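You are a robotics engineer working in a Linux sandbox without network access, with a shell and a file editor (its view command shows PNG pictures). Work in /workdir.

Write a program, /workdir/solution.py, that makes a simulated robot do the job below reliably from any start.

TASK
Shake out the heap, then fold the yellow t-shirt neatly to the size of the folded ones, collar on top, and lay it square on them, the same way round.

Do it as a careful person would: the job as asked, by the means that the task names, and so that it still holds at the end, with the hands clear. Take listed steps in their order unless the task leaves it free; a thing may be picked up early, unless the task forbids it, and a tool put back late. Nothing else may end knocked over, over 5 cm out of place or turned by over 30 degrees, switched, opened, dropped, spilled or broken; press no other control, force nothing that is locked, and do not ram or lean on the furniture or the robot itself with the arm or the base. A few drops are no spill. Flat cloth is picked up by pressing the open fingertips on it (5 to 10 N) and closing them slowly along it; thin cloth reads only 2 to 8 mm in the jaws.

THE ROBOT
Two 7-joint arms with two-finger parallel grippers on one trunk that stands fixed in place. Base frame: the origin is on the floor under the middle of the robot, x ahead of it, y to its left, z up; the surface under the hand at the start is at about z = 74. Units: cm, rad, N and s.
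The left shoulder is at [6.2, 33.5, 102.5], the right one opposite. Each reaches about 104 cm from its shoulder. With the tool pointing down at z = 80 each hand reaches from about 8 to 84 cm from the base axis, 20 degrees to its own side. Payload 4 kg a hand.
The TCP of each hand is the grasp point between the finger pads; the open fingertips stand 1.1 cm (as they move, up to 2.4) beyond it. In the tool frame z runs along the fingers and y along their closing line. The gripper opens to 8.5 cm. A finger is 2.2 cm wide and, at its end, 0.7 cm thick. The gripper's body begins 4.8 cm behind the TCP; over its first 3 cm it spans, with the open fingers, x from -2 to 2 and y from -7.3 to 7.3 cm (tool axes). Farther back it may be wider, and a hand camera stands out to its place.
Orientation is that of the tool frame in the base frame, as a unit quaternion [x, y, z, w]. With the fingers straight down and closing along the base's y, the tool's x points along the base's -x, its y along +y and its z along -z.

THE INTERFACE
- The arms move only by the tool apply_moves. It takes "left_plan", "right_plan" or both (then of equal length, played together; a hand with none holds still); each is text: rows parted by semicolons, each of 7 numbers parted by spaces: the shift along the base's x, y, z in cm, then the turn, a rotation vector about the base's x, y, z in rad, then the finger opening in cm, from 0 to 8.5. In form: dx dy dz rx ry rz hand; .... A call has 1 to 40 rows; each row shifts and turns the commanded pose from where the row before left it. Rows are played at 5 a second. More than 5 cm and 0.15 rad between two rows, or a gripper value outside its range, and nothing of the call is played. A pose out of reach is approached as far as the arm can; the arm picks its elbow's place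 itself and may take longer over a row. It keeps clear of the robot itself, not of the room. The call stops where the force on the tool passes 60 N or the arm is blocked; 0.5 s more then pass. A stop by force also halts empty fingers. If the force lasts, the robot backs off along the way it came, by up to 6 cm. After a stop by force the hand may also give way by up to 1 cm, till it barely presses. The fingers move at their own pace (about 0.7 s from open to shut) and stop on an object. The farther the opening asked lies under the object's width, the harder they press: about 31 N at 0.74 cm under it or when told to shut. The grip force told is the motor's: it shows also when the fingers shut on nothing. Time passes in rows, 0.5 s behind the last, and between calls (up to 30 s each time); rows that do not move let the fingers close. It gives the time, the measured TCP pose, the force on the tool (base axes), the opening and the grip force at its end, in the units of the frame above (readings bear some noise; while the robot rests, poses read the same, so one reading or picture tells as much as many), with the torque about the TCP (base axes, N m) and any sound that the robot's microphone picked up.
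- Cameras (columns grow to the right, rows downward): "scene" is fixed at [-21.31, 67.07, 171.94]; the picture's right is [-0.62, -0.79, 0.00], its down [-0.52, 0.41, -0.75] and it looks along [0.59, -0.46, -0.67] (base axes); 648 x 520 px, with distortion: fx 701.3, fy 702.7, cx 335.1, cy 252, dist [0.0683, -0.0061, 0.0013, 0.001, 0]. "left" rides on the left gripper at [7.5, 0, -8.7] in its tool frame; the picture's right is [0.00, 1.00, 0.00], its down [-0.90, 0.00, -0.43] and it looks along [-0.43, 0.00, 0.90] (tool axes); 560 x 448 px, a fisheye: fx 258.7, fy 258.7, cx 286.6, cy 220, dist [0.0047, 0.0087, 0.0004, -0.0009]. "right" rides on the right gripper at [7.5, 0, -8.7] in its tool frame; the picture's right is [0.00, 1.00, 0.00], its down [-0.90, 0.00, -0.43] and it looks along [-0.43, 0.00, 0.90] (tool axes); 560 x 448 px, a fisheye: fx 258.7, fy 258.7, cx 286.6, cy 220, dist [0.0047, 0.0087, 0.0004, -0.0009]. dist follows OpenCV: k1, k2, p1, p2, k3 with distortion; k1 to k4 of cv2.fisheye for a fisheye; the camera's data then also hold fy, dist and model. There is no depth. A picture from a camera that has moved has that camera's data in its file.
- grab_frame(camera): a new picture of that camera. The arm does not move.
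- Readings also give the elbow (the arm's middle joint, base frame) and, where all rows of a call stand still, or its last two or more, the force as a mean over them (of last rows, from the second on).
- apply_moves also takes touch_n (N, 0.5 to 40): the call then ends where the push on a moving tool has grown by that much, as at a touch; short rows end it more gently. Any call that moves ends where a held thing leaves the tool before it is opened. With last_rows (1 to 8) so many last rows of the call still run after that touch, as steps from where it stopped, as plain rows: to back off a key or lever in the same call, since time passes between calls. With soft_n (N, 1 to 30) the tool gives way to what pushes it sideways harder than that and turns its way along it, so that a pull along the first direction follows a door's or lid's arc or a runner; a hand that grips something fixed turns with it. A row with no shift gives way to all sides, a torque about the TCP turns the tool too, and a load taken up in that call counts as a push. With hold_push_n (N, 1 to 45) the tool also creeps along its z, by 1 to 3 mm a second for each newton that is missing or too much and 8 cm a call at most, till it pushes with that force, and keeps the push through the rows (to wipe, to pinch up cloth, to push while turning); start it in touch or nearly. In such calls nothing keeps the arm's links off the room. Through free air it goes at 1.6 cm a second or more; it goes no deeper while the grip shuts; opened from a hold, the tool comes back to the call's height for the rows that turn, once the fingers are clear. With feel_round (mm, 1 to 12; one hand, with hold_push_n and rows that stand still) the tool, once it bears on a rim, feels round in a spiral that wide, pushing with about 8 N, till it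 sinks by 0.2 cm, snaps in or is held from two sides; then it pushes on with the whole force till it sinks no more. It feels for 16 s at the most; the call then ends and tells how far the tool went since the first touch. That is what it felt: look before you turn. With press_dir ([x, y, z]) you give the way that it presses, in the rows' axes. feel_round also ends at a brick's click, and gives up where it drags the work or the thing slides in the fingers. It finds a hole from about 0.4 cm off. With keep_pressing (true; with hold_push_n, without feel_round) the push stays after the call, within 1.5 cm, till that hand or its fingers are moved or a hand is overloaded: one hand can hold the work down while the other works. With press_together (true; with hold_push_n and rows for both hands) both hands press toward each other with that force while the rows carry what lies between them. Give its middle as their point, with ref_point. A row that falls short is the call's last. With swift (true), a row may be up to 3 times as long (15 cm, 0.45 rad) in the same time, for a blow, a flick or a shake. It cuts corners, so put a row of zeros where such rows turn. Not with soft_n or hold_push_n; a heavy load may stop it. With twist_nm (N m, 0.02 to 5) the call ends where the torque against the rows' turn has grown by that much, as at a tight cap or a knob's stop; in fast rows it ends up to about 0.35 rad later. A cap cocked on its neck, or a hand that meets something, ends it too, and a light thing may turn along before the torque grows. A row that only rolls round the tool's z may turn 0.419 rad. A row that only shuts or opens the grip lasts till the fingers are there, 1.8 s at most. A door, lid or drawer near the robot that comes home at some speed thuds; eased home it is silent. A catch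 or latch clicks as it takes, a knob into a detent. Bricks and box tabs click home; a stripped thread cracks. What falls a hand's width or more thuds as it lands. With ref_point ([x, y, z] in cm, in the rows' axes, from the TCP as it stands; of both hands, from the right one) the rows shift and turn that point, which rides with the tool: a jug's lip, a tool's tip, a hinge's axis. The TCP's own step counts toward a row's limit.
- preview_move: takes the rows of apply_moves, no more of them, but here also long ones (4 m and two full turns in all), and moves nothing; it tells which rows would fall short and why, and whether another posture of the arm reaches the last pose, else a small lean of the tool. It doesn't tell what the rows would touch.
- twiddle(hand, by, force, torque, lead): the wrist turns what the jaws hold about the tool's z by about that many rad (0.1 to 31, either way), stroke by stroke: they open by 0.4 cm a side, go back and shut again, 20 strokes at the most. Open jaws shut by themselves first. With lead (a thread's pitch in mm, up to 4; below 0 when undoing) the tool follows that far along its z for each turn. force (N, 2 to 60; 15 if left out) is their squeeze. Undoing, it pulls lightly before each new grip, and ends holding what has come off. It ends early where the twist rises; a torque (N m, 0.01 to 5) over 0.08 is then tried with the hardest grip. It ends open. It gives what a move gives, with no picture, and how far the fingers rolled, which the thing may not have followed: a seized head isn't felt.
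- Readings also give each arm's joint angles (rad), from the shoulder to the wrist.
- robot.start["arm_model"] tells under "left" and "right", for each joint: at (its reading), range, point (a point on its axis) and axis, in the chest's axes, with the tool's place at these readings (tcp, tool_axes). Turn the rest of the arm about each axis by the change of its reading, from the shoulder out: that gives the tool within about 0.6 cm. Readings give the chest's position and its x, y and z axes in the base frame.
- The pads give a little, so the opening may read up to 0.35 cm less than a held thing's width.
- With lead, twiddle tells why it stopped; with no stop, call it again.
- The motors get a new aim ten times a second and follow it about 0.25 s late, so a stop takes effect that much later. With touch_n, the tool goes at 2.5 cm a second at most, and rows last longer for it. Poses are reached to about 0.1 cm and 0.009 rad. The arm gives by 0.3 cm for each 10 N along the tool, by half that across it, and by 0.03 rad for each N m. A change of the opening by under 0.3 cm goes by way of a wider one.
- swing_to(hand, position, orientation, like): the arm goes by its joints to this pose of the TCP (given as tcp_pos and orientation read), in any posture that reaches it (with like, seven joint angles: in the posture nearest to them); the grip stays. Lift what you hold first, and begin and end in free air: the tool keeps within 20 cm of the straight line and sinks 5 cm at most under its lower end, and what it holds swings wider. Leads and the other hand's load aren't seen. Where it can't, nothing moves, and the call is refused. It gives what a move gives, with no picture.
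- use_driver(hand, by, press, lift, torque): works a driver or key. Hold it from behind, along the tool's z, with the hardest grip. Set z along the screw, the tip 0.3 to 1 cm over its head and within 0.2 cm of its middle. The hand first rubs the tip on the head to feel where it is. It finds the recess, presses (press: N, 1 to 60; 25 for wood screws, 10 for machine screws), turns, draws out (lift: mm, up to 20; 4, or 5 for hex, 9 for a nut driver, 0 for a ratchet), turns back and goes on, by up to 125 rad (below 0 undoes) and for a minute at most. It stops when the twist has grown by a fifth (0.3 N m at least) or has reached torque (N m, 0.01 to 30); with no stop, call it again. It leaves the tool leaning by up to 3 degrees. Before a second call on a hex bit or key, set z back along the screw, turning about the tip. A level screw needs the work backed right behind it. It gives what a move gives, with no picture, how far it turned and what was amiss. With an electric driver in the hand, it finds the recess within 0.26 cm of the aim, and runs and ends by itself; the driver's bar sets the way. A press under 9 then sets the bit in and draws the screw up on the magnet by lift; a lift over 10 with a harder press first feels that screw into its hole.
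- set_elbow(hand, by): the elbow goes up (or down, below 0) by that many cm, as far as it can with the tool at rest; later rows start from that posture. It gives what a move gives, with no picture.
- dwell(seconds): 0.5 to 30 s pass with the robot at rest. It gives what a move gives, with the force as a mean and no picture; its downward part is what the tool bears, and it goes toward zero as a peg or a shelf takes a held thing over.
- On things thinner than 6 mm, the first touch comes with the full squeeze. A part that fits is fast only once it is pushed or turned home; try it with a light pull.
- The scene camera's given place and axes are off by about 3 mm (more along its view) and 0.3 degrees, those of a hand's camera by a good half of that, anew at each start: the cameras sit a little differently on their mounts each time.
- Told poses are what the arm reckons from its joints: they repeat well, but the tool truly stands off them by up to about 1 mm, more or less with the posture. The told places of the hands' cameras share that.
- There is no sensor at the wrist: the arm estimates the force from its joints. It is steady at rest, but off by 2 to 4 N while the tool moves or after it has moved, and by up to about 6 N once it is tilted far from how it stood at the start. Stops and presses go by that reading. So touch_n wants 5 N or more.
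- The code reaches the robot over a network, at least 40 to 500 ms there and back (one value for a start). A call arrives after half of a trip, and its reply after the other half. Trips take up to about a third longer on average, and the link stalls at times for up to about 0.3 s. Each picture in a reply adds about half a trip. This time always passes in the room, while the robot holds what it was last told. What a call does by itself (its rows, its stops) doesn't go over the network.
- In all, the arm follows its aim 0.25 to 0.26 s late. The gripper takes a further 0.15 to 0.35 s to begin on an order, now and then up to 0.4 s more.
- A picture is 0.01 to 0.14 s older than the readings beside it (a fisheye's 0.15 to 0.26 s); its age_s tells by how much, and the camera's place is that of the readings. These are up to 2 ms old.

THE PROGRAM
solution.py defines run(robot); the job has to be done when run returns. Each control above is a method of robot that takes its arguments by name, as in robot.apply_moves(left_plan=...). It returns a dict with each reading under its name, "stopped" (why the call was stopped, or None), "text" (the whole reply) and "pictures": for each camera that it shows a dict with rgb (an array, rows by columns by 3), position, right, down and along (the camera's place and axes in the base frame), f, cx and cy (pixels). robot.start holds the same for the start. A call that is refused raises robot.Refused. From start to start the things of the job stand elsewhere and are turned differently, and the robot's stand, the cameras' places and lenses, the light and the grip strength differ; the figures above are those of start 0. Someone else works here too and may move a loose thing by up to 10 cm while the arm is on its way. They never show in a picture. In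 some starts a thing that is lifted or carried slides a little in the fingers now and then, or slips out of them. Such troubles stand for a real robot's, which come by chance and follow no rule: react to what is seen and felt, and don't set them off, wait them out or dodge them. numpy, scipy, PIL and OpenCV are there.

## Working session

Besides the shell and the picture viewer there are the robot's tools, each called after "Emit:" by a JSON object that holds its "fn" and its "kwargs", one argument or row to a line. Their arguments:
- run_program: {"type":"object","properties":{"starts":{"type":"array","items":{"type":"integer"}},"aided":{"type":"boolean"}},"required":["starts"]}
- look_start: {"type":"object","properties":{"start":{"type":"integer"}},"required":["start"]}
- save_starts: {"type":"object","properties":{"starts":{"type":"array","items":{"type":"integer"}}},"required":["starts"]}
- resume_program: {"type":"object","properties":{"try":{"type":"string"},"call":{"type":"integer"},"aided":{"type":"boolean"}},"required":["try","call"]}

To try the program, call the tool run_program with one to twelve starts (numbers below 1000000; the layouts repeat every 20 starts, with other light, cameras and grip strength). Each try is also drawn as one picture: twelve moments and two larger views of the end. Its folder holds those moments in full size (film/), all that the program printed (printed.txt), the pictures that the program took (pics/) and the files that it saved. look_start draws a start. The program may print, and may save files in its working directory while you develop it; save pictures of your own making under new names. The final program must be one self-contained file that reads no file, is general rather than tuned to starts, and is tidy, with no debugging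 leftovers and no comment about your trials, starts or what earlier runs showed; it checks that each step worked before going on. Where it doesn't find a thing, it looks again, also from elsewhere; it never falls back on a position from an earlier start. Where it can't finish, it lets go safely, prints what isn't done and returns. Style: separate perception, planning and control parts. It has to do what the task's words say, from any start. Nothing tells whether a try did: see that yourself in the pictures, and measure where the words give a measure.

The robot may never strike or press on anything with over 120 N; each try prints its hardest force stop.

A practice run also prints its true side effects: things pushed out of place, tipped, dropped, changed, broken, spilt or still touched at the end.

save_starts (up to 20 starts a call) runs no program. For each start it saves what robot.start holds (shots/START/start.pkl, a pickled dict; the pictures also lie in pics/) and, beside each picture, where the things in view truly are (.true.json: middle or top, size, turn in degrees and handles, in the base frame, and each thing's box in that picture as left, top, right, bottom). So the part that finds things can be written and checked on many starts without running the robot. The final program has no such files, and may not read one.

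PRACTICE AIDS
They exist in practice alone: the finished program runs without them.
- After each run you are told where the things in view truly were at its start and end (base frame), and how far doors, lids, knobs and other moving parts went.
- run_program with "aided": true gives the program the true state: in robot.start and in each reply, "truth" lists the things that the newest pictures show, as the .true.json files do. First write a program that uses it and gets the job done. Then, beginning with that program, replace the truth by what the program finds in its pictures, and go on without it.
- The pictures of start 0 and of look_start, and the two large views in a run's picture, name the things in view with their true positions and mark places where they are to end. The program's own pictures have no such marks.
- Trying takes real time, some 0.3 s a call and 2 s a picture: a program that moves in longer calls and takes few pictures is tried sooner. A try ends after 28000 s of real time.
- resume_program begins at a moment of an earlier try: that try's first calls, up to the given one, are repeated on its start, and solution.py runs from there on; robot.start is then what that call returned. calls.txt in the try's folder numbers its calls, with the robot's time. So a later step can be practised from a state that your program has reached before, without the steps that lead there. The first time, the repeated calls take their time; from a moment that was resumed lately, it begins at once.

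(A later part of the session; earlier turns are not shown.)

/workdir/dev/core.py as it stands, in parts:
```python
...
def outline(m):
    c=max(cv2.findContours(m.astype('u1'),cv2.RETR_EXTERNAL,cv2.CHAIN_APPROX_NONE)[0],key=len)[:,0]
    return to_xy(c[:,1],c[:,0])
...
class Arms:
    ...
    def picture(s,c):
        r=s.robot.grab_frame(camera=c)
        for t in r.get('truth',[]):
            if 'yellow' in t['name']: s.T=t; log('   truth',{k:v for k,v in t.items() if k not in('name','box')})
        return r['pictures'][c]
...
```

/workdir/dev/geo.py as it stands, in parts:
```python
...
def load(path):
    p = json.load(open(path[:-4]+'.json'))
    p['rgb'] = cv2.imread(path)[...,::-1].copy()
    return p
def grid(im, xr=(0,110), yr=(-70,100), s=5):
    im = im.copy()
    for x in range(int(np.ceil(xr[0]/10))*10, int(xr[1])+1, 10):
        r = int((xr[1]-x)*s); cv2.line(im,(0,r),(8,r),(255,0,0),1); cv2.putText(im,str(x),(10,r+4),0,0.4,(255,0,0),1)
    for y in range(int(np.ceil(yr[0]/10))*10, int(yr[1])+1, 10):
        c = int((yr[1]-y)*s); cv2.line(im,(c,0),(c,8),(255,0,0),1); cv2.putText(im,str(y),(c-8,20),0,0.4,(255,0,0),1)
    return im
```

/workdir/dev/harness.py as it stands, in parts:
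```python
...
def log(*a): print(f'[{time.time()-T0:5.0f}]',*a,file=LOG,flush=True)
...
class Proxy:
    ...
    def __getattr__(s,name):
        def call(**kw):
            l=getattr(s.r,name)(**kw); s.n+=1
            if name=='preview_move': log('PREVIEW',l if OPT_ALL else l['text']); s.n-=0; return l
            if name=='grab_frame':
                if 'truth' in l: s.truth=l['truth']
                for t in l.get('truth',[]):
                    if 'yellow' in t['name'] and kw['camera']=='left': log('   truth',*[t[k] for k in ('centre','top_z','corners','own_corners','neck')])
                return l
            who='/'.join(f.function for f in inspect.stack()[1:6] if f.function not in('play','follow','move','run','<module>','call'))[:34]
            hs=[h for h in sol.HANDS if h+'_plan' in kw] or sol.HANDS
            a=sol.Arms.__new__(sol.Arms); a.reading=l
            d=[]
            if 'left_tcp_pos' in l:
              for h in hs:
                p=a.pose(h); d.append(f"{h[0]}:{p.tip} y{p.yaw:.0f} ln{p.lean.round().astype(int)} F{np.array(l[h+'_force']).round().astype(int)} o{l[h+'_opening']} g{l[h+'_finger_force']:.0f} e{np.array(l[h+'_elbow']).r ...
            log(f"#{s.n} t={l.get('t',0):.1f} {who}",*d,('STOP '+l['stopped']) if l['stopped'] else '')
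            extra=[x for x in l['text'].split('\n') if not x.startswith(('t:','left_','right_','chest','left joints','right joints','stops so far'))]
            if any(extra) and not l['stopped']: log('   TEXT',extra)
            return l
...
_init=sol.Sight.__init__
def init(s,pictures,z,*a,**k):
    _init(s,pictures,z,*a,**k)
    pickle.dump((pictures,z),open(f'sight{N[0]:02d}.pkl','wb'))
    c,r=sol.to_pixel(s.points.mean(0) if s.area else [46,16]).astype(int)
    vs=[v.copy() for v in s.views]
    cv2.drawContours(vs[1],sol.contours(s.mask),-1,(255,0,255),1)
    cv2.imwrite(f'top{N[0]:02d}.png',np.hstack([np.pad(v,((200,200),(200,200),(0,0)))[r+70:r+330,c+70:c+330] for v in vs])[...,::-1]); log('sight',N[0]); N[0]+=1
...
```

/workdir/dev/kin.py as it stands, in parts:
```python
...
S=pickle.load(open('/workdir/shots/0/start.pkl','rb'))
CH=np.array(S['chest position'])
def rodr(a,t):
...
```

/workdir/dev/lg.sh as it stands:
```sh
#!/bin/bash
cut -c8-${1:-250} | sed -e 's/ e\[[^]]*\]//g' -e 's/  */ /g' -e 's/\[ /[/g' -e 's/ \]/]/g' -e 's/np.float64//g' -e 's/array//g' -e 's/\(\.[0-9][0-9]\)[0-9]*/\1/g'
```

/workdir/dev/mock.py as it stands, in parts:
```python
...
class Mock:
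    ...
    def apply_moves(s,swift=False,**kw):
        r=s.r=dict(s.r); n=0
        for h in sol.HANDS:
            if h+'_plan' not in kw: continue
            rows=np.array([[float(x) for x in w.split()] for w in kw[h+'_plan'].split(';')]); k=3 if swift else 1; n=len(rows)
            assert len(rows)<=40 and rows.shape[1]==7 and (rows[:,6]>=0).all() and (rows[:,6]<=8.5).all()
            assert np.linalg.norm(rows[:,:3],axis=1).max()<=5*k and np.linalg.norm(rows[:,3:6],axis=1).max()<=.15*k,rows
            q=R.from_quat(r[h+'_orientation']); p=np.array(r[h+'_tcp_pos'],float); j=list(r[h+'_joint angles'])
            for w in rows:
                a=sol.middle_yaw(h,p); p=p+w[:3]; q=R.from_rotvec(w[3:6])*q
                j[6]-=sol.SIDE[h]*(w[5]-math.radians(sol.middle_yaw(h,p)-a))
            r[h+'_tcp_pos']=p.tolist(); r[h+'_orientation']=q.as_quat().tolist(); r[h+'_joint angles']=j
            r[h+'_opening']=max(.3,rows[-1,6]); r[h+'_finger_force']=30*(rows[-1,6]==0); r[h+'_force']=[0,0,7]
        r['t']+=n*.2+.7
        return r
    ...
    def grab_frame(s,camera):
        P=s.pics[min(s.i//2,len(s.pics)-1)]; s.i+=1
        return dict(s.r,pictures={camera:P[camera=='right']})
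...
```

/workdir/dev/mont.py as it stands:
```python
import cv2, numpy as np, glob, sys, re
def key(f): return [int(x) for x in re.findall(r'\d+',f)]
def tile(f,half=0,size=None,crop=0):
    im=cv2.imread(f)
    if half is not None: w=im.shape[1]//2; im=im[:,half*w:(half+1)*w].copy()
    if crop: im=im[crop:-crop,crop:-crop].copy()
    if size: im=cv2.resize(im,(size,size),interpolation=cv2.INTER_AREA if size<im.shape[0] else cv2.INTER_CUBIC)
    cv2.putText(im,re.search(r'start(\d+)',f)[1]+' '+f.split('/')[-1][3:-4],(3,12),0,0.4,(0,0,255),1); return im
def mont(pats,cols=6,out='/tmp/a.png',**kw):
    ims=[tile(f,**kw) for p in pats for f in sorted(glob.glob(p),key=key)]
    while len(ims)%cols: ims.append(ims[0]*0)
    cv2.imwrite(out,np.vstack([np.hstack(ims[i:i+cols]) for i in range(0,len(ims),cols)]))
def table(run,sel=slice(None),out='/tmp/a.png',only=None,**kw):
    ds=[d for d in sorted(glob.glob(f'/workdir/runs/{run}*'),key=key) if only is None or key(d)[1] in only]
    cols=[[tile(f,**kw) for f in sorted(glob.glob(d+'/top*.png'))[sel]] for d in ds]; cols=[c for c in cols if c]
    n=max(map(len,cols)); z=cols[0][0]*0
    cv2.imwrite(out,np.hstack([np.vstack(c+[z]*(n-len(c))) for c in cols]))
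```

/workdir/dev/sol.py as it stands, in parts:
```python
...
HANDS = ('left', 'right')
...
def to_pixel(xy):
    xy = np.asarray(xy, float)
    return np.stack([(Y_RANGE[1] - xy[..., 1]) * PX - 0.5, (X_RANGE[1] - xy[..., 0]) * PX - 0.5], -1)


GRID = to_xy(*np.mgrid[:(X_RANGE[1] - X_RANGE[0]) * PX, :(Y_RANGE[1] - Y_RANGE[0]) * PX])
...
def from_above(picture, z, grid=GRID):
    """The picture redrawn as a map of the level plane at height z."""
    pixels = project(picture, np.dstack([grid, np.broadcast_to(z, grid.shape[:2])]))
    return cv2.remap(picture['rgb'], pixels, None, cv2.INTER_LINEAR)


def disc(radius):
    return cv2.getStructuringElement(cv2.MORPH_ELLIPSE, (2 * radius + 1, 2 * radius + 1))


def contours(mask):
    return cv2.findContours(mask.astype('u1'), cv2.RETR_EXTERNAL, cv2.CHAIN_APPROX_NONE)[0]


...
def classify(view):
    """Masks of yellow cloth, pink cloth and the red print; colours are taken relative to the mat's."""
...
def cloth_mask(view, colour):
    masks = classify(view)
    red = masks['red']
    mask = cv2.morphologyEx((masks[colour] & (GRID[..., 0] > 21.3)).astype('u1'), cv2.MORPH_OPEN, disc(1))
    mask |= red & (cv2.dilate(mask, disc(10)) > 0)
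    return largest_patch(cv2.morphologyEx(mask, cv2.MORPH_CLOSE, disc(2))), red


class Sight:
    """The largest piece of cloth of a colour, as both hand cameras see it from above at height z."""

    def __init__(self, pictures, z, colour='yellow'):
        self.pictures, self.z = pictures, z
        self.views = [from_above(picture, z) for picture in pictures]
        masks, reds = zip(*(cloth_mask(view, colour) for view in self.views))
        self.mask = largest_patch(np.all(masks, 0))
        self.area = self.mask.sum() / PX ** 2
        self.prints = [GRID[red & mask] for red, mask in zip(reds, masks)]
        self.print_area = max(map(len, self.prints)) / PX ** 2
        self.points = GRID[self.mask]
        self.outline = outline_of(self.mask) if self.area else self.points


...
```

View /tmp/a.png

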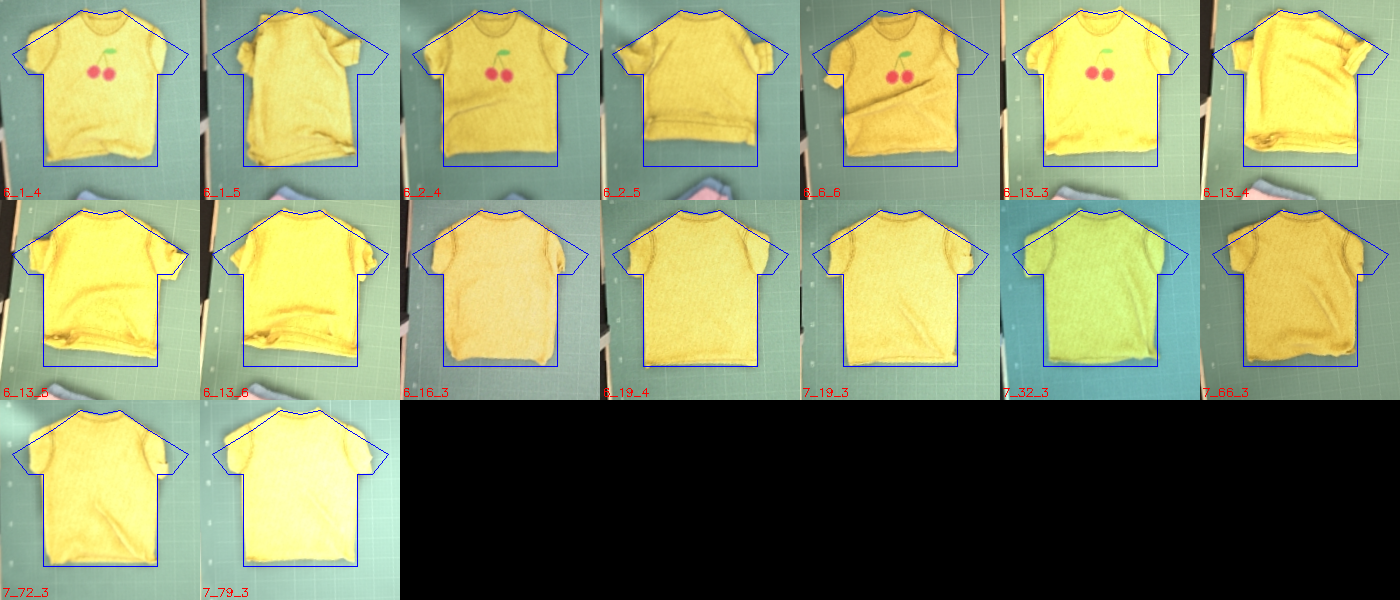

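```bash
cd /workdir/dev; cat > /tmp/q.py <<'E'
import sys,glob,pickle,re; sys.path.insert(0,'/workdir/dev')
from sol import *
from mont import key
out=[]
for f in sorted(glob.glob('/workdir/runs/007*/sight00.pkl'),key=key):
    P,z=pickle.load(open(f,'rb'))
    s=Sight(P,78,'pink')
    if not s.area: print(f,'none'); continue
    c,r=to_pixel(s.points.mean(0)).astype(int); col=[]
    for v in s.views:
        m=classify(v); w=v.copy(); cv2.drawContours(w,contours(m['red']),-1,(0,0,255),1); cv2.drawContours(w,contours(cloth_mask(v,'pink')[0]),-1,(0,0,0),1)
        col.append(np.pad(w,((80,80),(80,80),(0,0)))[r+10:r+150,c+10:c+150,::-1])
        red,g,b=np.moveaxis(cv2.GaussianBlur(v,(0,0),.8).astype('f4')+4,-1,0); warm=np.log(red/g); cool=np.log(b/g)
        mat=(g>70)&(warm<-.05)&(cool<.03); 
        print(key(f)[1],'mat',np.median(v[mat],0),'%.2f'%mat.mean(),'pink',np.median(v[s.mask],0),'warm',np.round(np.percentile(warm[s.mask],[50,98])-np.median(warm[mat]),2),end=' | ')
    print(); out.append(np.vstack(col))
cv2.imwrite('/tmp/a.png',np.hstack(out))
E
python3 /tmp/q.py
```

```text
12 mat [128. 151. 129.] 0.59 pink [255. 215. 209.] warm [0.31 0.79] | 12 mat [134. 163. 140.] 0.46 pink [254. 222. 218.] warm [0.31 0.77] | 
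19 mat [130. 161. 139.] 0.60 pink [237. 189. 187.] warm [0.43 1.13] | 19 mat [168. 201. 169.] 0.46 pink [254. 228. 221.] warm [0.28 0.97] | 
26 mat [129. 159. 142.] 0.60 pink [238. 179. 183.] warm [0.47 0.53] | 26 mat [175. 194. 158.] 0.46 pink [254. 217. 201.] warm [0.25 0.42] | 
32 mat [ 97. 156. 153.] 0.68 pink [187. 177. 203.] warm [0.51 1.21] | 32 mat [110. 138. 120.] 0.47 pink [210. 156. 158.] warm [0.5  1.22] | 
39 mat [162. 197. 172.] 0.60 pink [254. 222. 222.] warm [0.32 0.98] | 39 mat [159. 193. 171.] 0.47 pink [254. 217. 219.] warm [0.34 1.  ] | 
46 mat [154. 190. 165.] 0.60 pink [254. 203. 204.] warm [0.41 1.11] | 46 mat [168. 209. 188.] 0.47 pink [254. 226. 233.] warm [0.33 0.94] | 
52 mat [129. 156. 140.] 0.59 pink [240. 177. 184.] warm [0.48 1.19] | 52 mat [120. 147. 130.] 0.46 pink [226. 168. 173.] warm [0.49 1.16] | 
59 mat [116. 141. 123.] 0.58 pink [218. 153. 150.] warm [0.53 1.27] | 59 mat [131. 159. 143.] 0.46 pink [239. 171. 173.] warm [0.52 1.25] | 
66 mat [120. 146. 123.] 0.59 pink [227. 167. 163.] warm [0.49 1.2 ] | 66 mat [136. 174. 154.] 0.48 pink [251. 201. 204.] warm [0.46 1.13] | 
72 mat [127. 159. 140.] 0.60 pink [226. 174. 178.] warm [0.46 1.16] | 72 mat [155. 184. 158.] 0.47 pink [254. 202. 200.] warm [0.38 1.06] | 
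79 mat [185. 229. 209.] 0.60 pink [255. 253. 254.] warm [0.22 0.86] | 79 mat [164. 192. 170.] 0.46 pink [254. 217. 221.] warm [0.31 0.98] | 
```

View /tmp/a.png

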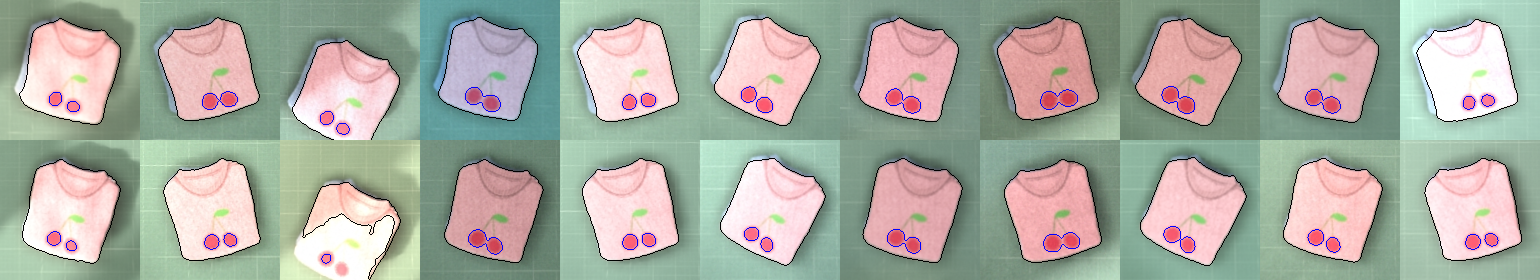

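Emit:
{"fn": "save_starts", "kwargs": {
  "starts": [200,201,202,203,204,205,206,207,208,209,210,211,212,213,214,215,216,217,218,219]
}}

```text
shots/200: start.pkl, pics/000_scene.true.json, pics/000_right.true.json, pics/000_left.true.json
shots/201: start.pkl, pics/000_scene.true.json, pics/000_right.true.json, pics/000_left.true.json
shots/202: start.pkl, pics/000_scene.true.json, pics/000_right.true.json, pics/000_left.true.json
shots/203: start.pkl, pics/000_scene.true.json, pics/000_right.true.json, pics/000_left.true.json
shots/204: start.pkl, pics/000_scene.true.json, pics/000_right.true.json, pics/000_left.true.json
shots/205: start.pkl, pics/000_scene.true.json, pics/000_right.true.json, pics/000_left.true.json
shots/206: start.pkl, pics/000_scene.true.json, pics/000_right.true.json, pics/000_left.true.json
shots/207: start.pkl, pics/000_scene.true.json, pics/000_right.true.json, pics/000_left.true.json
shots/208: start.pkl, pics/000_scene.true.json, pics/000_right.true.json, pics/000_left.true.json
shots/209: start.pkl, pics/000_scene.true.json, pics/000_right.true.json, pics/000_left.true.json
shots/210: start.pkl, pics/000_scene.true.json, pics/000_right.true.json, pics/000_left.true.json
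shots/211: start.pkl, pics/000_scene.true.json, pics/000_right.true.json, pics/000_left.true.json
shots/212: start.pkl, pics/000_scene.true.json, pics/000_right.true.json, pics/000_left.true.json
shots/213: start.pkl, pics/000_scene.true.json, pics/000_right.true.json, pics/000_left.true.json
shots/214: start.pkl, pics/000_scene.true.json, pics/000_right.true.json, pics/000_left.true.json
shots/215: start.pkl, pics/000_scene.true.json, pics/000_right.true.json, pics/000_left.true.json
shots/216: start.pkl, pics/000_scene.true.json, pics/000_right.true.json, pics/000_left.true.json
shots/217: start.pkl, pics/000_scene.true.json, pics/000_right.true.json, pics/000_left.true.json
shots/218: start.pkl, pics/000_scene.true.json, pics/000_right.true.json, pics/000_left.true.json
shots/219: start.pkl, pics/000_scene.true.json, pics/000_right.true.json, pics/000_left.true.json
```

Emit:
{"fn": "save_starts", "kwargs": {
  "starts": [220,221,222,223,224,225,226,227,228,229,230,231,232,233,234,235,236,237,238,239]
}}

```text
shots/220: start.pkl, pics/000_scene.true.json, pics/000_right.true.json, pics/000_left.true.json
shots/221: start.pkl, pics/000_scene.true.json, pics/000_right.true.json, pics/000_left.true.json
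shots/222: start.pkl, pics/000_scene.true.json, pics/000_right.true.json, pics/000_left.true.json
shots/223: start.pkl, pics/000_scene.true.json, pics/000_right.true.json, pics/000_left.true.json
shots/224: start.pkl, pics/000_scene.true.json, pics/000_right.true.json, pics/000_left.true.json
shots/225: start.pkl, pics/000_scene.true.json, pics/000_right.true.json, pics/000_left.true.json
shots/226: start.pkl, pics/000_scene.true.json, pics/000_right.true.json, pics/000_left.true.json
shots/227: start.pkl, pics/000_scene.true.json, pics/000_right.true.json, pics/000_left.true.json
shots/228: start.pkl, pics/000_scene.true.json, pics/000_right.true.json, pics/000_left.true.json
shots/229: start.pkl, pics/000_scene.true.json, pics/000_right.true.json, pics/000_left.true.json
shots/230: start.pkl, pics/000_scene.true.json, pics/000_right.true.json, pics/000_left.true.json
shots/231: start.pkl, pics/000_scene.true.json, pics/000_right.true.json, pics/000_left.true.json
shots/232: start.pkl, pics/000_scene.true.json, pics/000_right.true.json, pics/000_left.true.json
shots/233: start.pkl, pics/000_scene.true.json, pics/000_right.true.json, pics/000_left.true.json
shots/234: start.pkl, pics/000_scene.true.json, pics/000_right.true.json, pics/000_left.true.json
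shots/235: start.pkl, pics/000_scene.true.json, pics/000_right.true.json, pics/000_left.true.json
shots/236: start.pkl, pics/000_scene.true.json, pics/000_right.true.json, pics/000_left.true.json
shots/237: start.pkl, pics/000_scene.true.json, pics/000_right.true.json, pics/000_left.true.json
shots/238: start.pkl, pics/000_scene.true.json, pics/000_right.true.json, pics/000_left.true.json
shots/239: start.pkl, pics/000_scene.true.json, pics/000_right.true.json, pics/000_left.true.json
```

```bash
cd /workdir/dev; cat > /tmp/q.py <<'E'
import sys,glob,pickle,re,json; sys.path.insert(0,'/workdir/dev')
from sol import *
out=[]
P,_=pickle.load(open('/workdir/runs/007_start26/sight00.pkl','rb')); v=from_above(P[1],78); 
for xy in [(38,-22),(42,-30),(35,-28),(40,-42),(30,-10)]: c,r=to_pixel(xy).astype(int); print(xy,v[r,c])
for st in range(200,240):
    S=pickle.load(open(f'/workdir/shots/{st}/start.pkl','rb'))
    v=from_above(S['pictures']['right'],77); w=v.copy()
    for col,c in(('pink',(0,0,0)),('yellow',(255,0,255))):
        m,red=cloth_mask(v,col); cv2.drawContours(w,contours(m),-1,c,2)
    cv2.drawContours(w,contours(red),-1,(0,0,255),2)
    w=cv2.resize(w[110:330,180:560],None,fx=.5,fy=.5,interpolation=cv2.INTER_AREA)[...,::-1].copy(); cv2.putText(w,str(st),(2,10),0,.35,(0,0,255),1); out.append(w)
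cv2.imwrite('/tmp/a.png',np.vstack([np.hstack(out[i:i+8]) for i in range(0,len(out),8)]))
E
python3 /tmp/q.py
```

```text
(38, -22) [255 255 255]
(42, -30) [255 255 255]
(35, -28) [255 164 171]
(40, -42) [220 237 194]
(30, -10) [220 241 197]
```

View /tmp/a.png

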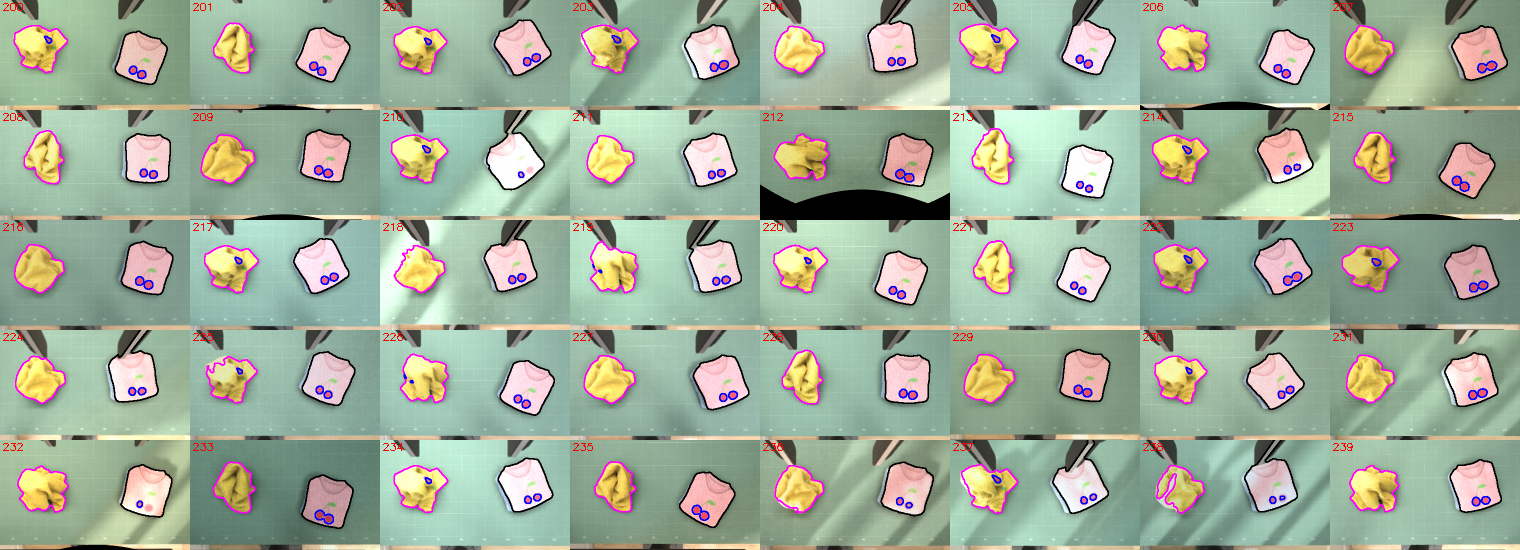

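```bash
cd /workdir/dev; cat > /tmp/q.py <<'E'
import sys,glob,pickle,re,json; sys.path.insert(0,'/workdir/dev')
from sol import *
out=[]
for st in (210,218,225,232,236,238):
    S=pickle.load(open(f'/workdir/shots/{st}/start.pkl','rb'))
    v=from_above(S['pictures']['right'],77)
    red,g,b=np.moveaxis(cv2.GaussianBlur(v,(0,0),.8).astype('f4')+4,-1,0); warm=np.log(red/g); cool=np.log(b/g)
    mat=(g>70)&(warm<-.05)&(cool<.03); print(st,np.median(v[mat],0),'%.2f'%mat.mean()); warm-=np.median(warm[mat]); cool-=np.median(cool[mat])
    cm=lambda x,lo,hi: cv2.applyColorMap(np.clip((x-lo)/(hi-lo)*255,0,255).astype('u1'),cv2.COLORMAP_JET)
    out.append(np.hstack([x[120:300,180:560] for x in (v[...,::-1],cm(warm,-.1,.7),cm(-cool,-.2,.6),cm(warm-cool,0,.8))]))
cv2.imwrite('/tmp/a.png',np.vstack(out))
E
python3 /tmp/q.py
```

```text
210 [146. 189. 170.] 0.65
218 [157. 187. 165.] 0.61
225 [140. 173. 158.] 0.67
232 [153. 177. 146.] 0.63
236 [141. 163. 140.] 0.63
238 [126. 160. 145.] 0.65
```

View /tmp/a.png

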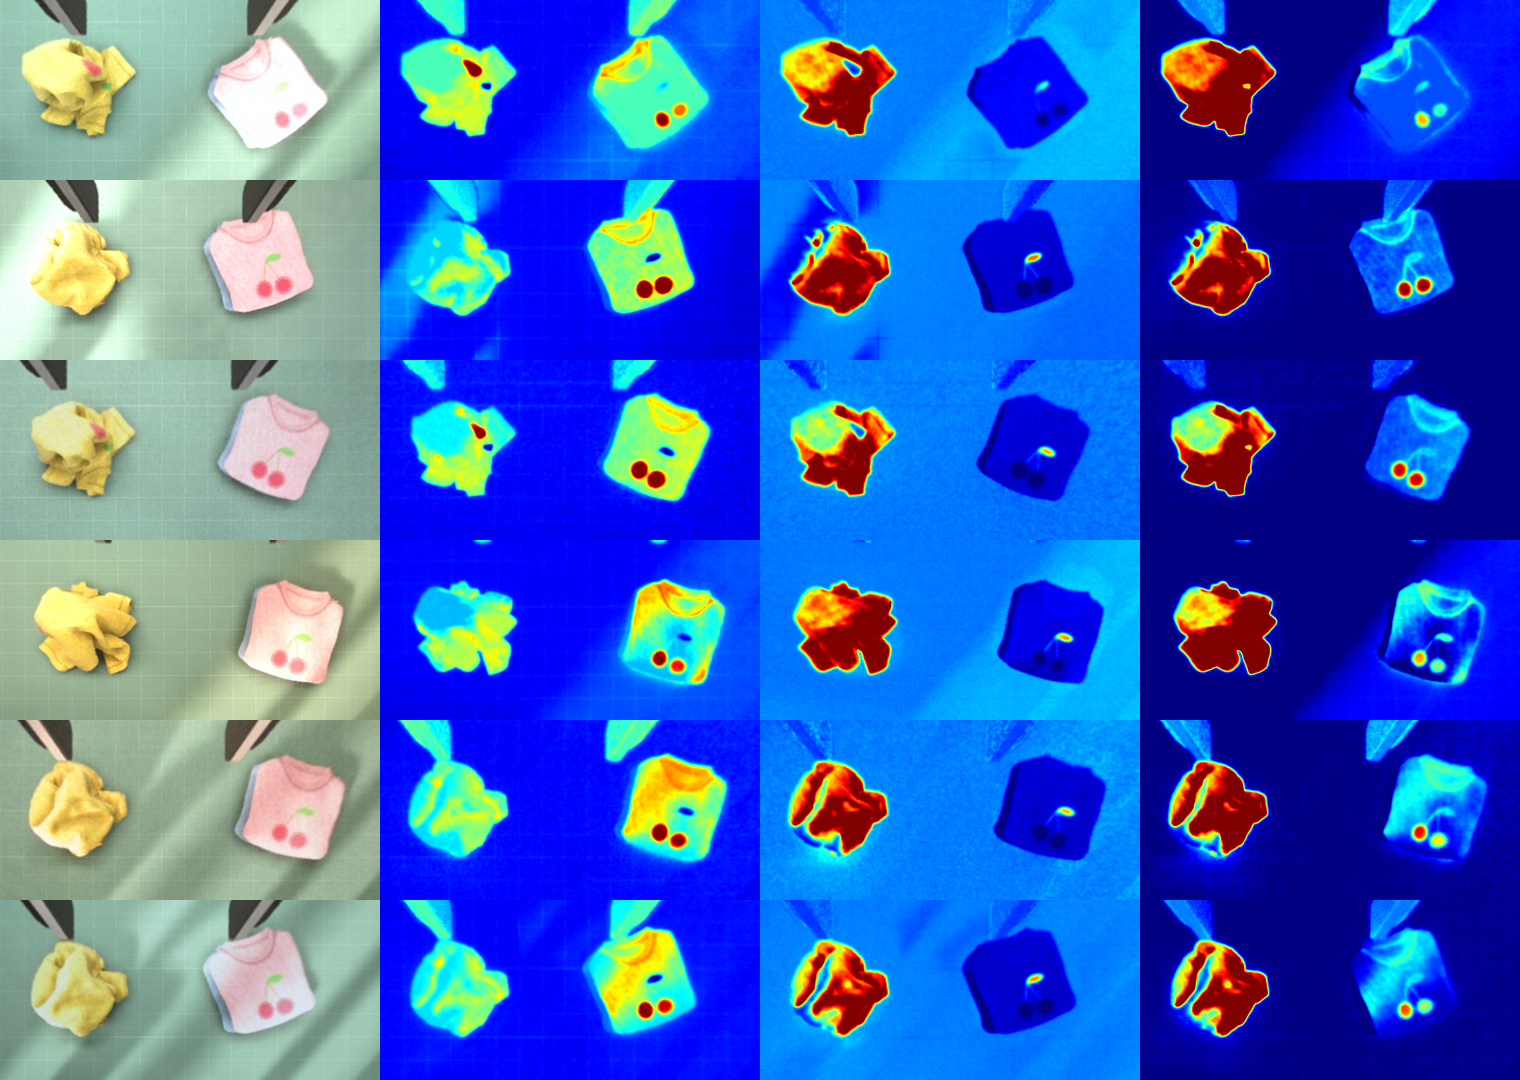

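```bash
cd /workdir/dev; cat > /tmp/q.py <<'E'
import sys,glob,pickle,re,json; sys.path.insert(0,'/workdir/dev')
from sol import *
res=[]
for st in list(range(20))+list(range(200,240)):
  S=pickle.load(open(f'/workdir/shots/{st}/start.pkl','rb'))
  T=json.load(open(f'/workdir/shots/{st}/pics/000_scene.true.json'))['things']
  for h in HANDS:
    v=from_above(S['pictures'][h],74)
    red,g,b=np.moveaxis(cv2.GaussianBlur(v,(0,0),.8).astype('f4')+4,-1,0); warm=np.log(red/g); cool=np.log(b/g)
    mat=(g>70)&(warm<-.05)&(cool<.03); warm-=np.median(warm[mat]); cool-=np.median(cool[mat])
    free=(GRID[...,0]>27)&(GRID[...,0]<S[h+'_tcp_pos'][0]+8)&(GRID[...,1]>-45)&(GRID[...,1]<55)&(cv2.erode(g,disc(6))>60)
    for t in T: free&=np.linalg.norm(GRID-t['centre'][:2],axis=2)>21
    o=lambda x: cv2.erode(x,disc(2))[free].max()
    res.append((round(float(o(warm)),2),round(float(o(warm-cool)),2),round(float(o(np.minimum(warm,-cool))),2),st,h[0]))
for k in range(3): print(sorted(res,key=lambda r:-r[k])[:7])
E
python3 /tmp/q.py
```

```text
[(0.19, 0.08, 0.01, 238, 'l'), (0.1, 0.01, 0.0, 218, 'r'), (0.08, 0.12, 0.04, 207, 'l'), (0.08, 0.12, 0.04, 207, 'r'), (0.08, 0.11, 0.04, 214, 'r'), (0.07, 0.15, 0.07, 13, 'l'), (0.07, 0.1, 0.04, 204, 'r')]
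[(0.07, 0.15, 0.07, 13, 'l'), (0.07, 0.13, 0.06, 222, 'r'), (0.08, 0.12, 0.04, 207, 'l'), (0.08, 0.12, 0.04, 207, 'r'), (0.07, 0.11, 0.05, 210, 'r'), (0.08, 0.11, 0.04, 214, 'r'), (0.06, 0.11, 0.05, 215, 'r')]
[(0.07, 0.15, 0.07, 13, 'l'), (0.07, 0.13, 0.06, 222, 'r'), (0.07, 0.11, 0.05, 210, 'r'), (0.05, 0.1, 0.05, 214, 'l'), (0.06, 0.11, 0.05, 215, 'r'), (0.05, 0.11, 0.05, 222, 'l'), (0.05, 0.1, 0.04, 17, 'r')]
```

```bash
cd /workdir/runs; grep -h ">>> two" 006*/log.txt | awk '{printf "%.1f ", $NF}'; echo; grep -h ">>> hem" 006*/log.txt 007*/log.txt| sed 's/.*>>> hem//' | awk '{printf "%.1f/%.0f/%s ", $1,$2,$3}'; echo; grep -h ">>> see" 006*/log.txt | sed 's/.*>>> see//' | awk '$1>650{printf "%s:%s:%s ", $1,$5,$7}'; echo; grep -B3 -A1 "joint 4 at its end" 007_start26/log.txt | ../dev/lg.sh 260 | head -8; sed -n 1,200p 011_start19/log.txt | tail -14 | ../dev/lg.sh 230
```

```text
0.0 0.7 0.7 0.5 0.1 0.0 1.5 0.0 0.0 0.6 0.0 0.1 0.0 1.1 0.8 0.2 0.7 0.0 0.0 0.0 0.0 0.3 1.2 0.0 0.0 0.2 0.5 0.6 0.6 0.0 0.3 0.8 0.9 0.5 0.1 1.1 0.6 0.7 
0.4/94/0 3.9/178/0 0.9/90/180 0.7/178/180 0.7/180/180 0.4/97/0 4.4/182/0 0.8/181/180 0.8/181/180 1.2/97/0 0.3/90/0 1.3/95/0 2.7/178/0 0.6/177/180 1.2/88/0 0.5/97/0 3.2/96/180 11.6/184/0 0.3/98/0 3.2/96/180 11.7/185/0 0.3/100/0 0.5/98/0 0.4/98/0 
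693:0.71:0.6 841:0.73:0.71 679:0.81:0.59 699:0.89:0.6 1041:0.92:0.85 921:0.67:0.78 907:0.9:0.77 903:0.87:0.76 925:0.88:0.78 718:0.98:0.44 1004:1.0:0.84 918:0.99:0.79 1004:0.98:0.85 812:0.92:0.52 1008:0.83:0.85 868:0.64:0.66 698:0.96:0.59 1109:1.0:0.92 673:0.75:0.57 750:1.0:0.47 1009:1.0:0.84 915:0.98:0.78 783:0.96:0.49 669:0.63:0.58 723:0.66:0.61 681:0.83:0.58 692:0.63:0.59 708:0.79:0.61 761:0.8:0.52 692:0.54:0.59 711:0.85:0.45 
 see 791.0 0.0 1.0 0.66
 >>> hem 11.57 184.22 0
 #31 t=70.2 pinch/lay_by_hem l:[32.9 20.9 87.3] y-177 ln[9 1] F[2 0 -1] o3.0 g0 r:[57.1 20.7 90.] y-13 ln[8 1] F[0 -2 0] o3.0 g0 
 TEXT ['right hand out of reach, approached as far as the arm can: row 11 (row 11: joint 4 at its end (1 is at the shoulder); short by 3.6 cm and 0.29 rad)']
 SETBACK the arms stopped 4 cm short: None
 #32 t=71.3 let_go/recover l:[32.9 20.9 87.5] y-177 ln[9 1] F[1 0 0] o4.99 g0 r:[57.1 20.7 90.2] y-13 ln[8 1] F[2 0 0] o4.99 g0 
 #33 t=73.0 let_go/recover l:[32.9 20.8 91.6] y-177 ln[9 1] F[2 0 1] o4.99 g0 r:[56.9 20.6 91.] y-13 ln[8 1] F[1 1 0] o4.99 g0 
 TEXT ['right hand out of reach, approached as far as the arm can: row 2 (row 2: joint 4 at its end (1 is at the shoulder); short by 3.4 cm and 0.0 rad)']
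 truth [46.0, 25.1, 75.4] 77.7 [[37.1, 32.9, 75.9], [37.8, 17.5, 74.7], [54.8, 17.2, 74.8], [54.3, 34.0, 75.7]] [[51.2, 34.7, 74.9], [39.1, 33.6, 76.4], [40.1, 26.7, 75.3], [49.8, 25.1, 75.7]] [45.9, 34.8, 74.2]
 sight 0
 bundle Frame(origin=([46.2, 36.]), angle=(-91.5)) [18.6 19.]
 #4 t=136.5 pinch l:[52.6 17.9 87.1] y-193 ln[-14 3] F[0 2 -1] o4.0 g0 q0.2,-0.2 r:[39.1 18.4 87.2] y-181 ln[20 0] F[1 0 -2] o4.03 g0 q1.1,-1.5 
 #5 t=138.2 pinch l:[52.7 17.9 74.6] y-193 ln[-14 4] F[-2 -1 7] o4.0 g0 q0.2,-0.2 r:[39.3 18.7 74.7] y-181 ln[20 0] F[1 -1 4] o4.09 g0 q1.1,-1.7 
 #6 t=139.8 pinch/_run_code l:[52.7 17.9 74.5] y-193 ln[-13 4] F[-2 0 10] o4.03 g2 q0.2,-0.2 r:[39.3 18.9 74.5] y-181 ln[20 0] F[-1 -1 7] o4.12 g2 q1.1,-1.7 
 #7 t=142.0 pinch/_run_code l:[52.9 18.7 74.7] y-193 ln[-13 3] F[0 0 8] o0.68 g43 q0.2,-0.1 r:[39.3 19.7 74.8] y-182 ln[20 0] F[-1 -2 10] o0.72 g28 q1.1,-1.6 
 #8 t=147.1 l:[59.1 -16.8 99.1] y-87 ln[12 -16] F[-1 -1 -1] o0.59 g43 q0.8,-2.3 r:[63. -30.3 98.8] y-75 ln[-2 8] F[-3 3 -2] o0.65 g26 q-0.4,1.5 
 #9 t=150.6 l:[36.4 -22.7 79.5] y-87 ln[-14 -20] F[-1 -4 2] o0.59 g44 q0.8,-2.2 r:[39.9 -36.5 79.4] y-75 ln[1 7] F[0 2 2] o0.65 g25 q-0.9,1.3 
 #10 t=152.1 let_go/_run_code l:[36.2 -22.7 79.6] y-87 ln[-15 -20] F[-2 0 0] o3.53 g0 q0.8,-2.2 r:[39.8 -36.5 79.5] y-75 ln[1 7] F[-1 0 -1] o3.56 g0 q-0.9,1.3 
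 #11 t=154.4 let_go l:[34.8 -23.1 90.6] y-87 ln[-15 -19] F[-1 0 -2] o3.53 g0 q0.9,-2.3 r:[38.4 -36.9 90.5] y-75 ln[1 7] F[1 2 -2] o3.56 g0 q-1.2,1.5 
 #12 t=157.6 pictures l:[47.7 -10. 109.9] y-180 ln[6 -6] F[2 -2 -2] o8.51 g0 q0.7,-0.9 r:[47.8 -37.9 110.] y-180 ln[0 0] F[1 0 -1] o8.51 g0 q-0.3,0.1 
 truth [43.7, -27.8, 79.3] 81.5 [[33.6, -22.2, 80.3], [38.5, -38.3, 80.3], [55.8, -31.9, 78.9], [51.0, -17.7, 78.6]] [[49.3, -19.3, 78.6], [53.1, -33.5, 79.0], [48.4, -32.7, 79.6], [43.3, -24.0, 79.0]] [53.9, -24.7, 78.2
 sight 1
```

```bash
cd /workdir/dev; cp sol.py sol_old.py; cat > sol.py <<'E'
"""Shake out a crumpled t-shirt, fold it and lay it on the pile of folded ones.

The shirt is hung from its corners and drawn out on the table until it lies flat on its face.
Both sides are turned in, the hem is carried up to the shoulders, and the bundle is turned over
on to the pile. Every step is checked in the hand cameras; if one fails, the shirt is spread anew.

Units are cm, N and degrees; positions are in the robot's base frame.
"""
import itertools
import math
from dataclasses import dataclass, replace

import cv2
import numpy as np
from scipy.optimize import least_squares
from scipy.spatial.transform import Rotation

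OPT = {}  # DEV
def note(*a): pass  # DEV
HANDS = ('left', 'right')
SIDE = {'left': 1, 'right': -1}
TABLE = 74.0


# ------------------------------------------------------------------ geometry

def unit(v):
    return np.asarray(v, float) / max(np.linalg.norm(v), 1e-9)


def distance(a, b):
    return np.linalg.norm(np.subtract(a, b), axis=-1)


def heading(degrees):
    return np.array([math.cos(math.radians(degrees)), math.sin(math.radians(degrees))])


def bearing(v):
    return math.degrees(math.atan2(v[1], v[0]))


def nearest_angle(angle, to, period=360):
    return angle + period * round((to - angle) / period)


def angle_between(a, b):
    return abs(nearest_angle(a, b) - b)


def rectangle(u0, u1, v0, v1):
    return np.array([(u0, v0), (u1, v0), (u1, v1), (u0, v1)], float)


def mirrored(half):
    return np.array(half + [(-u, v) for u, v in half[::-1]], float)


@dataclass
class Frame:
    """Plane coordinates on a garment: u across it, v from the collar towards the hem."""
    origin: np.ndarray
    angle: float

    @property
    def v(self):
        return heading(self.angle)

    @property
    def u(self):
        return heading(self.angle + 90)

    def world(self, uv):
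        uv = np.asarray(uv, float)
        return self.origin + uv[..., :1] * self.u + uv[..., 1:] * self.v

    def local(self, xy):
        offset = np.asarray(xy) - self.origin
        return np.stack([offset @ self.u, offset @ self.v], -1)


# ---------------------------------------------------------------- perception

PX = 5                                   # pixels per cm in the views from above
X_RANGE, Y_RANGE = (14, 86), (-60, 70)
TABLE_FRONT = 21.3

# The flat shirt: its usual outline, the part that has to be cloth, and the bounds of all cloth.
BODY_HALF = 14.3
SHIRT_OUTLINE = mirrored([(0, 0.9), (5, 0), (11.7, 3.5), (17, 6.5), (17.5, 15), (BODY_HALF, 16), (BODY_HALF, 38.3)])
SHIRT_CORE = mirrored([(0, 2.2), (5, 1.3), (11, 5.2), (15, 9), (15, 12), (12.9, 15), (12.9, 30), (12.2, 35.8)])
SHIRT_BOUNDS = mirrored([(7, -1.3), (24, 4), (24, 19), (16, 22), (16, 41)])


def to_xy(row, col):
    return np.stack([X_RANGE[1] - (np.asarray(row) + 0.5) / PX, Y_RANGE[1] - (np.asarray(col) + 0.5) / PX], -1)


def to_pixel(xy):
    xy = np.asarray(xy, float)
    return np.stack([(Y_RANGE[1] - xy[..., 1]) * PX - 0.5, (X_RANGE[1] - xy[..., 0]) * PX - 0.5], -1)


GRID = to_xy(*np.mgrid[:(X_RANGE[1] - X_RANGE[0]) * PX, :(Y_RANGE[1] - Y_RANGE[0]) * PX])


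def project(picture, points):
    """Pixels of base-frame points in a hand camera's fisheye picture."""
    offset = points - picture['position']
    x, y, z = (offset @ np.asarray(picture[axis]) for axis in ('right', 'down', 'along'))
    radius = np.hypot(x, y) + 1e-9
    angle = np.arctan2(radius, z)
    scale = angle * np.polyval([*picture['dist'][3::-1], 1.0], angle ** 2) / radius
    pixels = np.stack([x * scale * picture['f'] + picture['cx'], y * scale * picture['fy'] + picture['cy']], -1)
    pixels[angle > 1.1] = -10
    return pixels.astype('f4')


def from_above(picture, z, grid=GRID):
    """The picture redrawn as a map of the level plane at height z."""
    pixels = project(picture, np.dstack([grid, np.full(grid.shape[:2], z)]))
    return cv2.remap(picture['rgb'], pixels, None, cv2.INTER_LINEAR)


def disc(radius):
    return cv2.getStructuringElement(cv2.MORPH_ELLIPSE, (2 * radius + 1, 2 * radius + 1))


def morph(mask, operation, radius):
    return cv2.morphologyEx(mask.astype('u1'), operation, disc(radius)) > 0


def contours(mask):
    return cv2.findContours(mask.astype('u1'), cv2.RETR_EXTERNAL, cv2.CHAIN_APPROX_NONE)[0]


def filled(polygons):
    mask = np.zeros(GRID.shape[:2], 'u1')
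    for polygon in polygons:
        cv2.fillPoly(mask, [np.round(polygon).astype('i4')], 1)
    return mask > 0


def area_of(mask):
    return mask.sum() / PX ** 2


def sample(image, xy):
    return cv2.remap(image.astype('f4'), to_pixel(xy)[None].astype('f4'), None, cv2.INTER_LINEAR)[0]


def classify(view):
    """Masks of yellow cloth, pink cloth and the red print; colours are taken relative to the mat's."""
    red, green, blue = np.moveaxis(cv2.GaussianBlur(view, (0, 0), 0.8).astype('f4'), -1, 0)
    warm, cool = np.log((red + 4) / (green + 4)), np.log((blue + 4) / (green + 4))
    mat = (green > 66) & (warm < -0.05) & (cool < 0.03)
    if mat.any():
        warm, cool = warm - np.median(warm[mat]), cool - np.median(cool[mat])
    yellow = (warm - cool > 0.32) & (cool < -0.1) & (warm > 0.06) & (red > 31)
    glaring = (green > 236) & (red > 0.94 * green) & (np.minimum(red, green) - blue > 25) & (warm > 0.06)
    pink = (warm > 0.14) & (cool > -0.02) & (warm > cool) & (red > 86)
    bleached = (red > 248) & (green > 232) & (blue > 228)
    print_limit = np.where(morph(bleached, cv2.MORPH_CLOSE, 3 * PX), 0.38, 0.62)
    return {'yellow': yellow | glaring, 'pink': pink | bleached, 'red': (warm > print_limit) & (cool > -0.3) & (red > 66)}


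def cloth_mask(view, colour):
    """Masks of the cloth of a colour, with whatever is printed on it, and of the print."""
    masks = classify(view)
    cloth = morph(masks[colour] & (GRID[..., 0] > TABLE_FRONT), cv2.MORPH_OPEN, 1)
    printed = masks['red'] & morph(cloth, cv2.MORPH_CLOSE, 4 * PX)
    return filled(contours(morph(cloth | printed, cv2.MORPH_CLOSE, 2))), masks['red']


class Sight:
    """The largest piece of cloth of a colour, as the given pictures all show it from above at height z."""

    def __init__(self, pictures, z, colour='yellow'):
        self.pictures, self.z = pictures, z
        self.views = [from_above(picture, z) for picture in pictures]
        masks, reds = zip(*(cloth_mask(view, colour) for view in self.views))
        edge = max(contours(np.all(masks, 0)), key=cv2.contourArea, default=np.zeros((1, 1, 2)))
        self.mask = filled([edge])
        self.area = area_of(self.mask)
        self.points = GRID[self.mask]
        self.outline = to_xy(edge[:, 0, 1], edge[:, 0, 0])
        self.prints = [GRID[red & self.mask] for red in reds]
        self.print_areas = [len(points) / PX ** 2 for points in self.prints]


def best_placement(mask, shapes):
    """The frame in which weighted polygons (u, v) cover the mask best."""
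    scale, half = 2, 60
    small = cv2.resize(mask.astype('f4'), None, fx=scale / PX, fy=scale / PX, interpolation=cv2.INTER_AREA)
    small = cv2.copyMakeBorder(small, half, half, half, half, cv2.BORDER_CONSTANT)
    middle = np.array([0, (shapes[0][0][:, 1].min() + shapes[0][0][:, 1].max()) / 2])
    fits = []
    for angle in range(0, 360, 3):
        frame = Frame(np.zeros(2), angle)
        kernel = np.zeros((2 * half + 1, 2 * half + 1), 'f4')
        for polygon, weight in shapes:
            corners = half - frame.world(polygon - middle)[:, ::-1] * scale
            cv2.fillPoly(kernel, [np.round(corners * 16).astype('i4')], weight, shift=4)
        _, score, _, (col, row) = cv2.minMaxLoc(cv2.matchTemplate(small, kernel, cv2.TM_CCORR))
        centre = np.array([X_RANGE[1] - (row + 0.5) / scale, Y_RANGE[1] - (col + 0.5) / scale])
        fits.append((score, Frame(centre - frame.world(middle), angle)))
    return max(fits, key=lambda fit: fit[0])[1]


def find_hem(sight):
    """Frame at the middle of the hem, and which share of the lower body's edge lies in place."""
    w, depth = BODY_HALF, 15
    frame = best_placement(sight.mask, [(rectangle(-w - 2.5, w + 2.5, -depth, 2.5), -1.0),
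                                        (rectangle(-w, w, -depth, 0), 1.0),
                                        (rectangle(-w + 2.5, w - 2.5, -depth, -2.5), 0.05)])
    edge = [(u, 0) for u in np.arange(-w, w, 0.5)] + [(s * w, -v) for s in (1, -1) for v in np.arange(0, depth, 0.5)]
    gaps = distance(frame.world(edge)[:, None], sight.outline).min(1)
    return frame, np.mean(gaps < 1.5)


@dataclass
class Flat:
    """The flat shirt that fits a sight best: a frame at the top of its collar, and how well it fits."""
    frame: Frame
    overlap: float
    flaw: float                          # cm^2 of cloth that are missing or astray
    face_up: bool


def find_flat_shirt(sight):
    frame = best_placement(sight.mask, [(SHIRT_OUTLINE, 1.0)])
    for _ in range(3):
        u, v = frame.local(sight.outline).T
        sides = [(abs(u - s * BODY_HALF) < 2.5) & (v > 19) & (v < 34) for s in (1, -1)]
        collar = (abs(u) < 7) & (v < 15)
        if min(on.sum() for on in (*sides, collar)) < 30:
            break
        slope, offset = np.mean([np.polyfit(v[on], u[on], 1) for on in sides], 0)
        frame = Frame(frame.world([offset, np.percentile(v[collar], 8)]), frame.angle + math.degrees(math.atan(slope)))
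    usual, core, bounds = (filled([to_pixel(frame.world(shape))]) for shape in (SHIRT_OUTLINE, SHIRT_CORE, SHIRT_BOUNDS))
    return Flat(frame, area_of(sight.mask & usual) / area_of(sight.mask | usual),
                area_of(core & ~sight.mask) + area_of(sight.mask & ~bounds), max(sight.print_areas) > 2)


def find_box(outline, angle, span=12):
    """The rectangle that follows an outline best: a frame at its middle, and its width and length."""
    fits = []
    for turn in np.arange(angle - span, angle + span + 0.1, 0.5):
        frame = Frame(np.zeros(2), turn)
        points = frame.local(outline)
        edges = np.r_[np.percentile(points, 8, 0), np.percentile(points, 92, 0)]
        for _ in range(3):
            gaps = np.abs(np.tile(points, 2) - edges)
            for i in np.unique(gaps.argmin(1)):
                edges[i] = np.median(points[gaps.argmin(1) == i, i % 2])
        box = Frame(frame.world((edges[:2] + edges[2:]) / 2), turn)
        fits.append((np.minimum(gaps.min(1), 1.0).mean(), box, edges[2:] - edges[:2]))
    return min(fits, key=lambda fit: fit[0])[1:]


def extent(frame, points):
    local = frame.local(points)
    return local.min(0), local.max(0)


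@dataclass
class Parcel:
    """A partly or wholly folded shirt: a frame at the top of its collar, its width and length, and what juts out."""
    frame: Frame
    size: np.ndarray
    jut: float


def find_parcel(sight, angle):
    box, size = find_box(sight.outline, angle)
    low, high = extent(box, sight.outline)
    jut = max(-low[0] - size[0] / 2, *(high - size / 2))
    return Parcel(Frame(box.world([0, low[1]]), box.angle), np.array([size[0], size[1] / 2 - low[1]]), jut)


def print_height(sight):
    """Height of the print, from where the two cameras see its middle."""
    a, b = (np.asarray(picture['position']) for picture in sight.pictures)
    p, q = (np.r_[points.mean(0), sight.z] for points in sight.prints)
    along = np.linalg.lstsq(np.c_[p - a, b - q], b - a, rcond=None)[0]
    return (a + along[0] * (p - a))[2]


@dataclass
class Pile:
    """The top shirt of the pile: a frame at its middle, its width and length, its height and its outline."""
    frame: Frame
    size: np.ndarray
    z: float
    outline: np.ndarray


def find_pile(pictures):
    """The pile, or None if it isn't seen clearly. A folded shirt's print is nearer to the fold than to the collar."""
    sight = Sight(pictures, TABLE + 4, 'pink')
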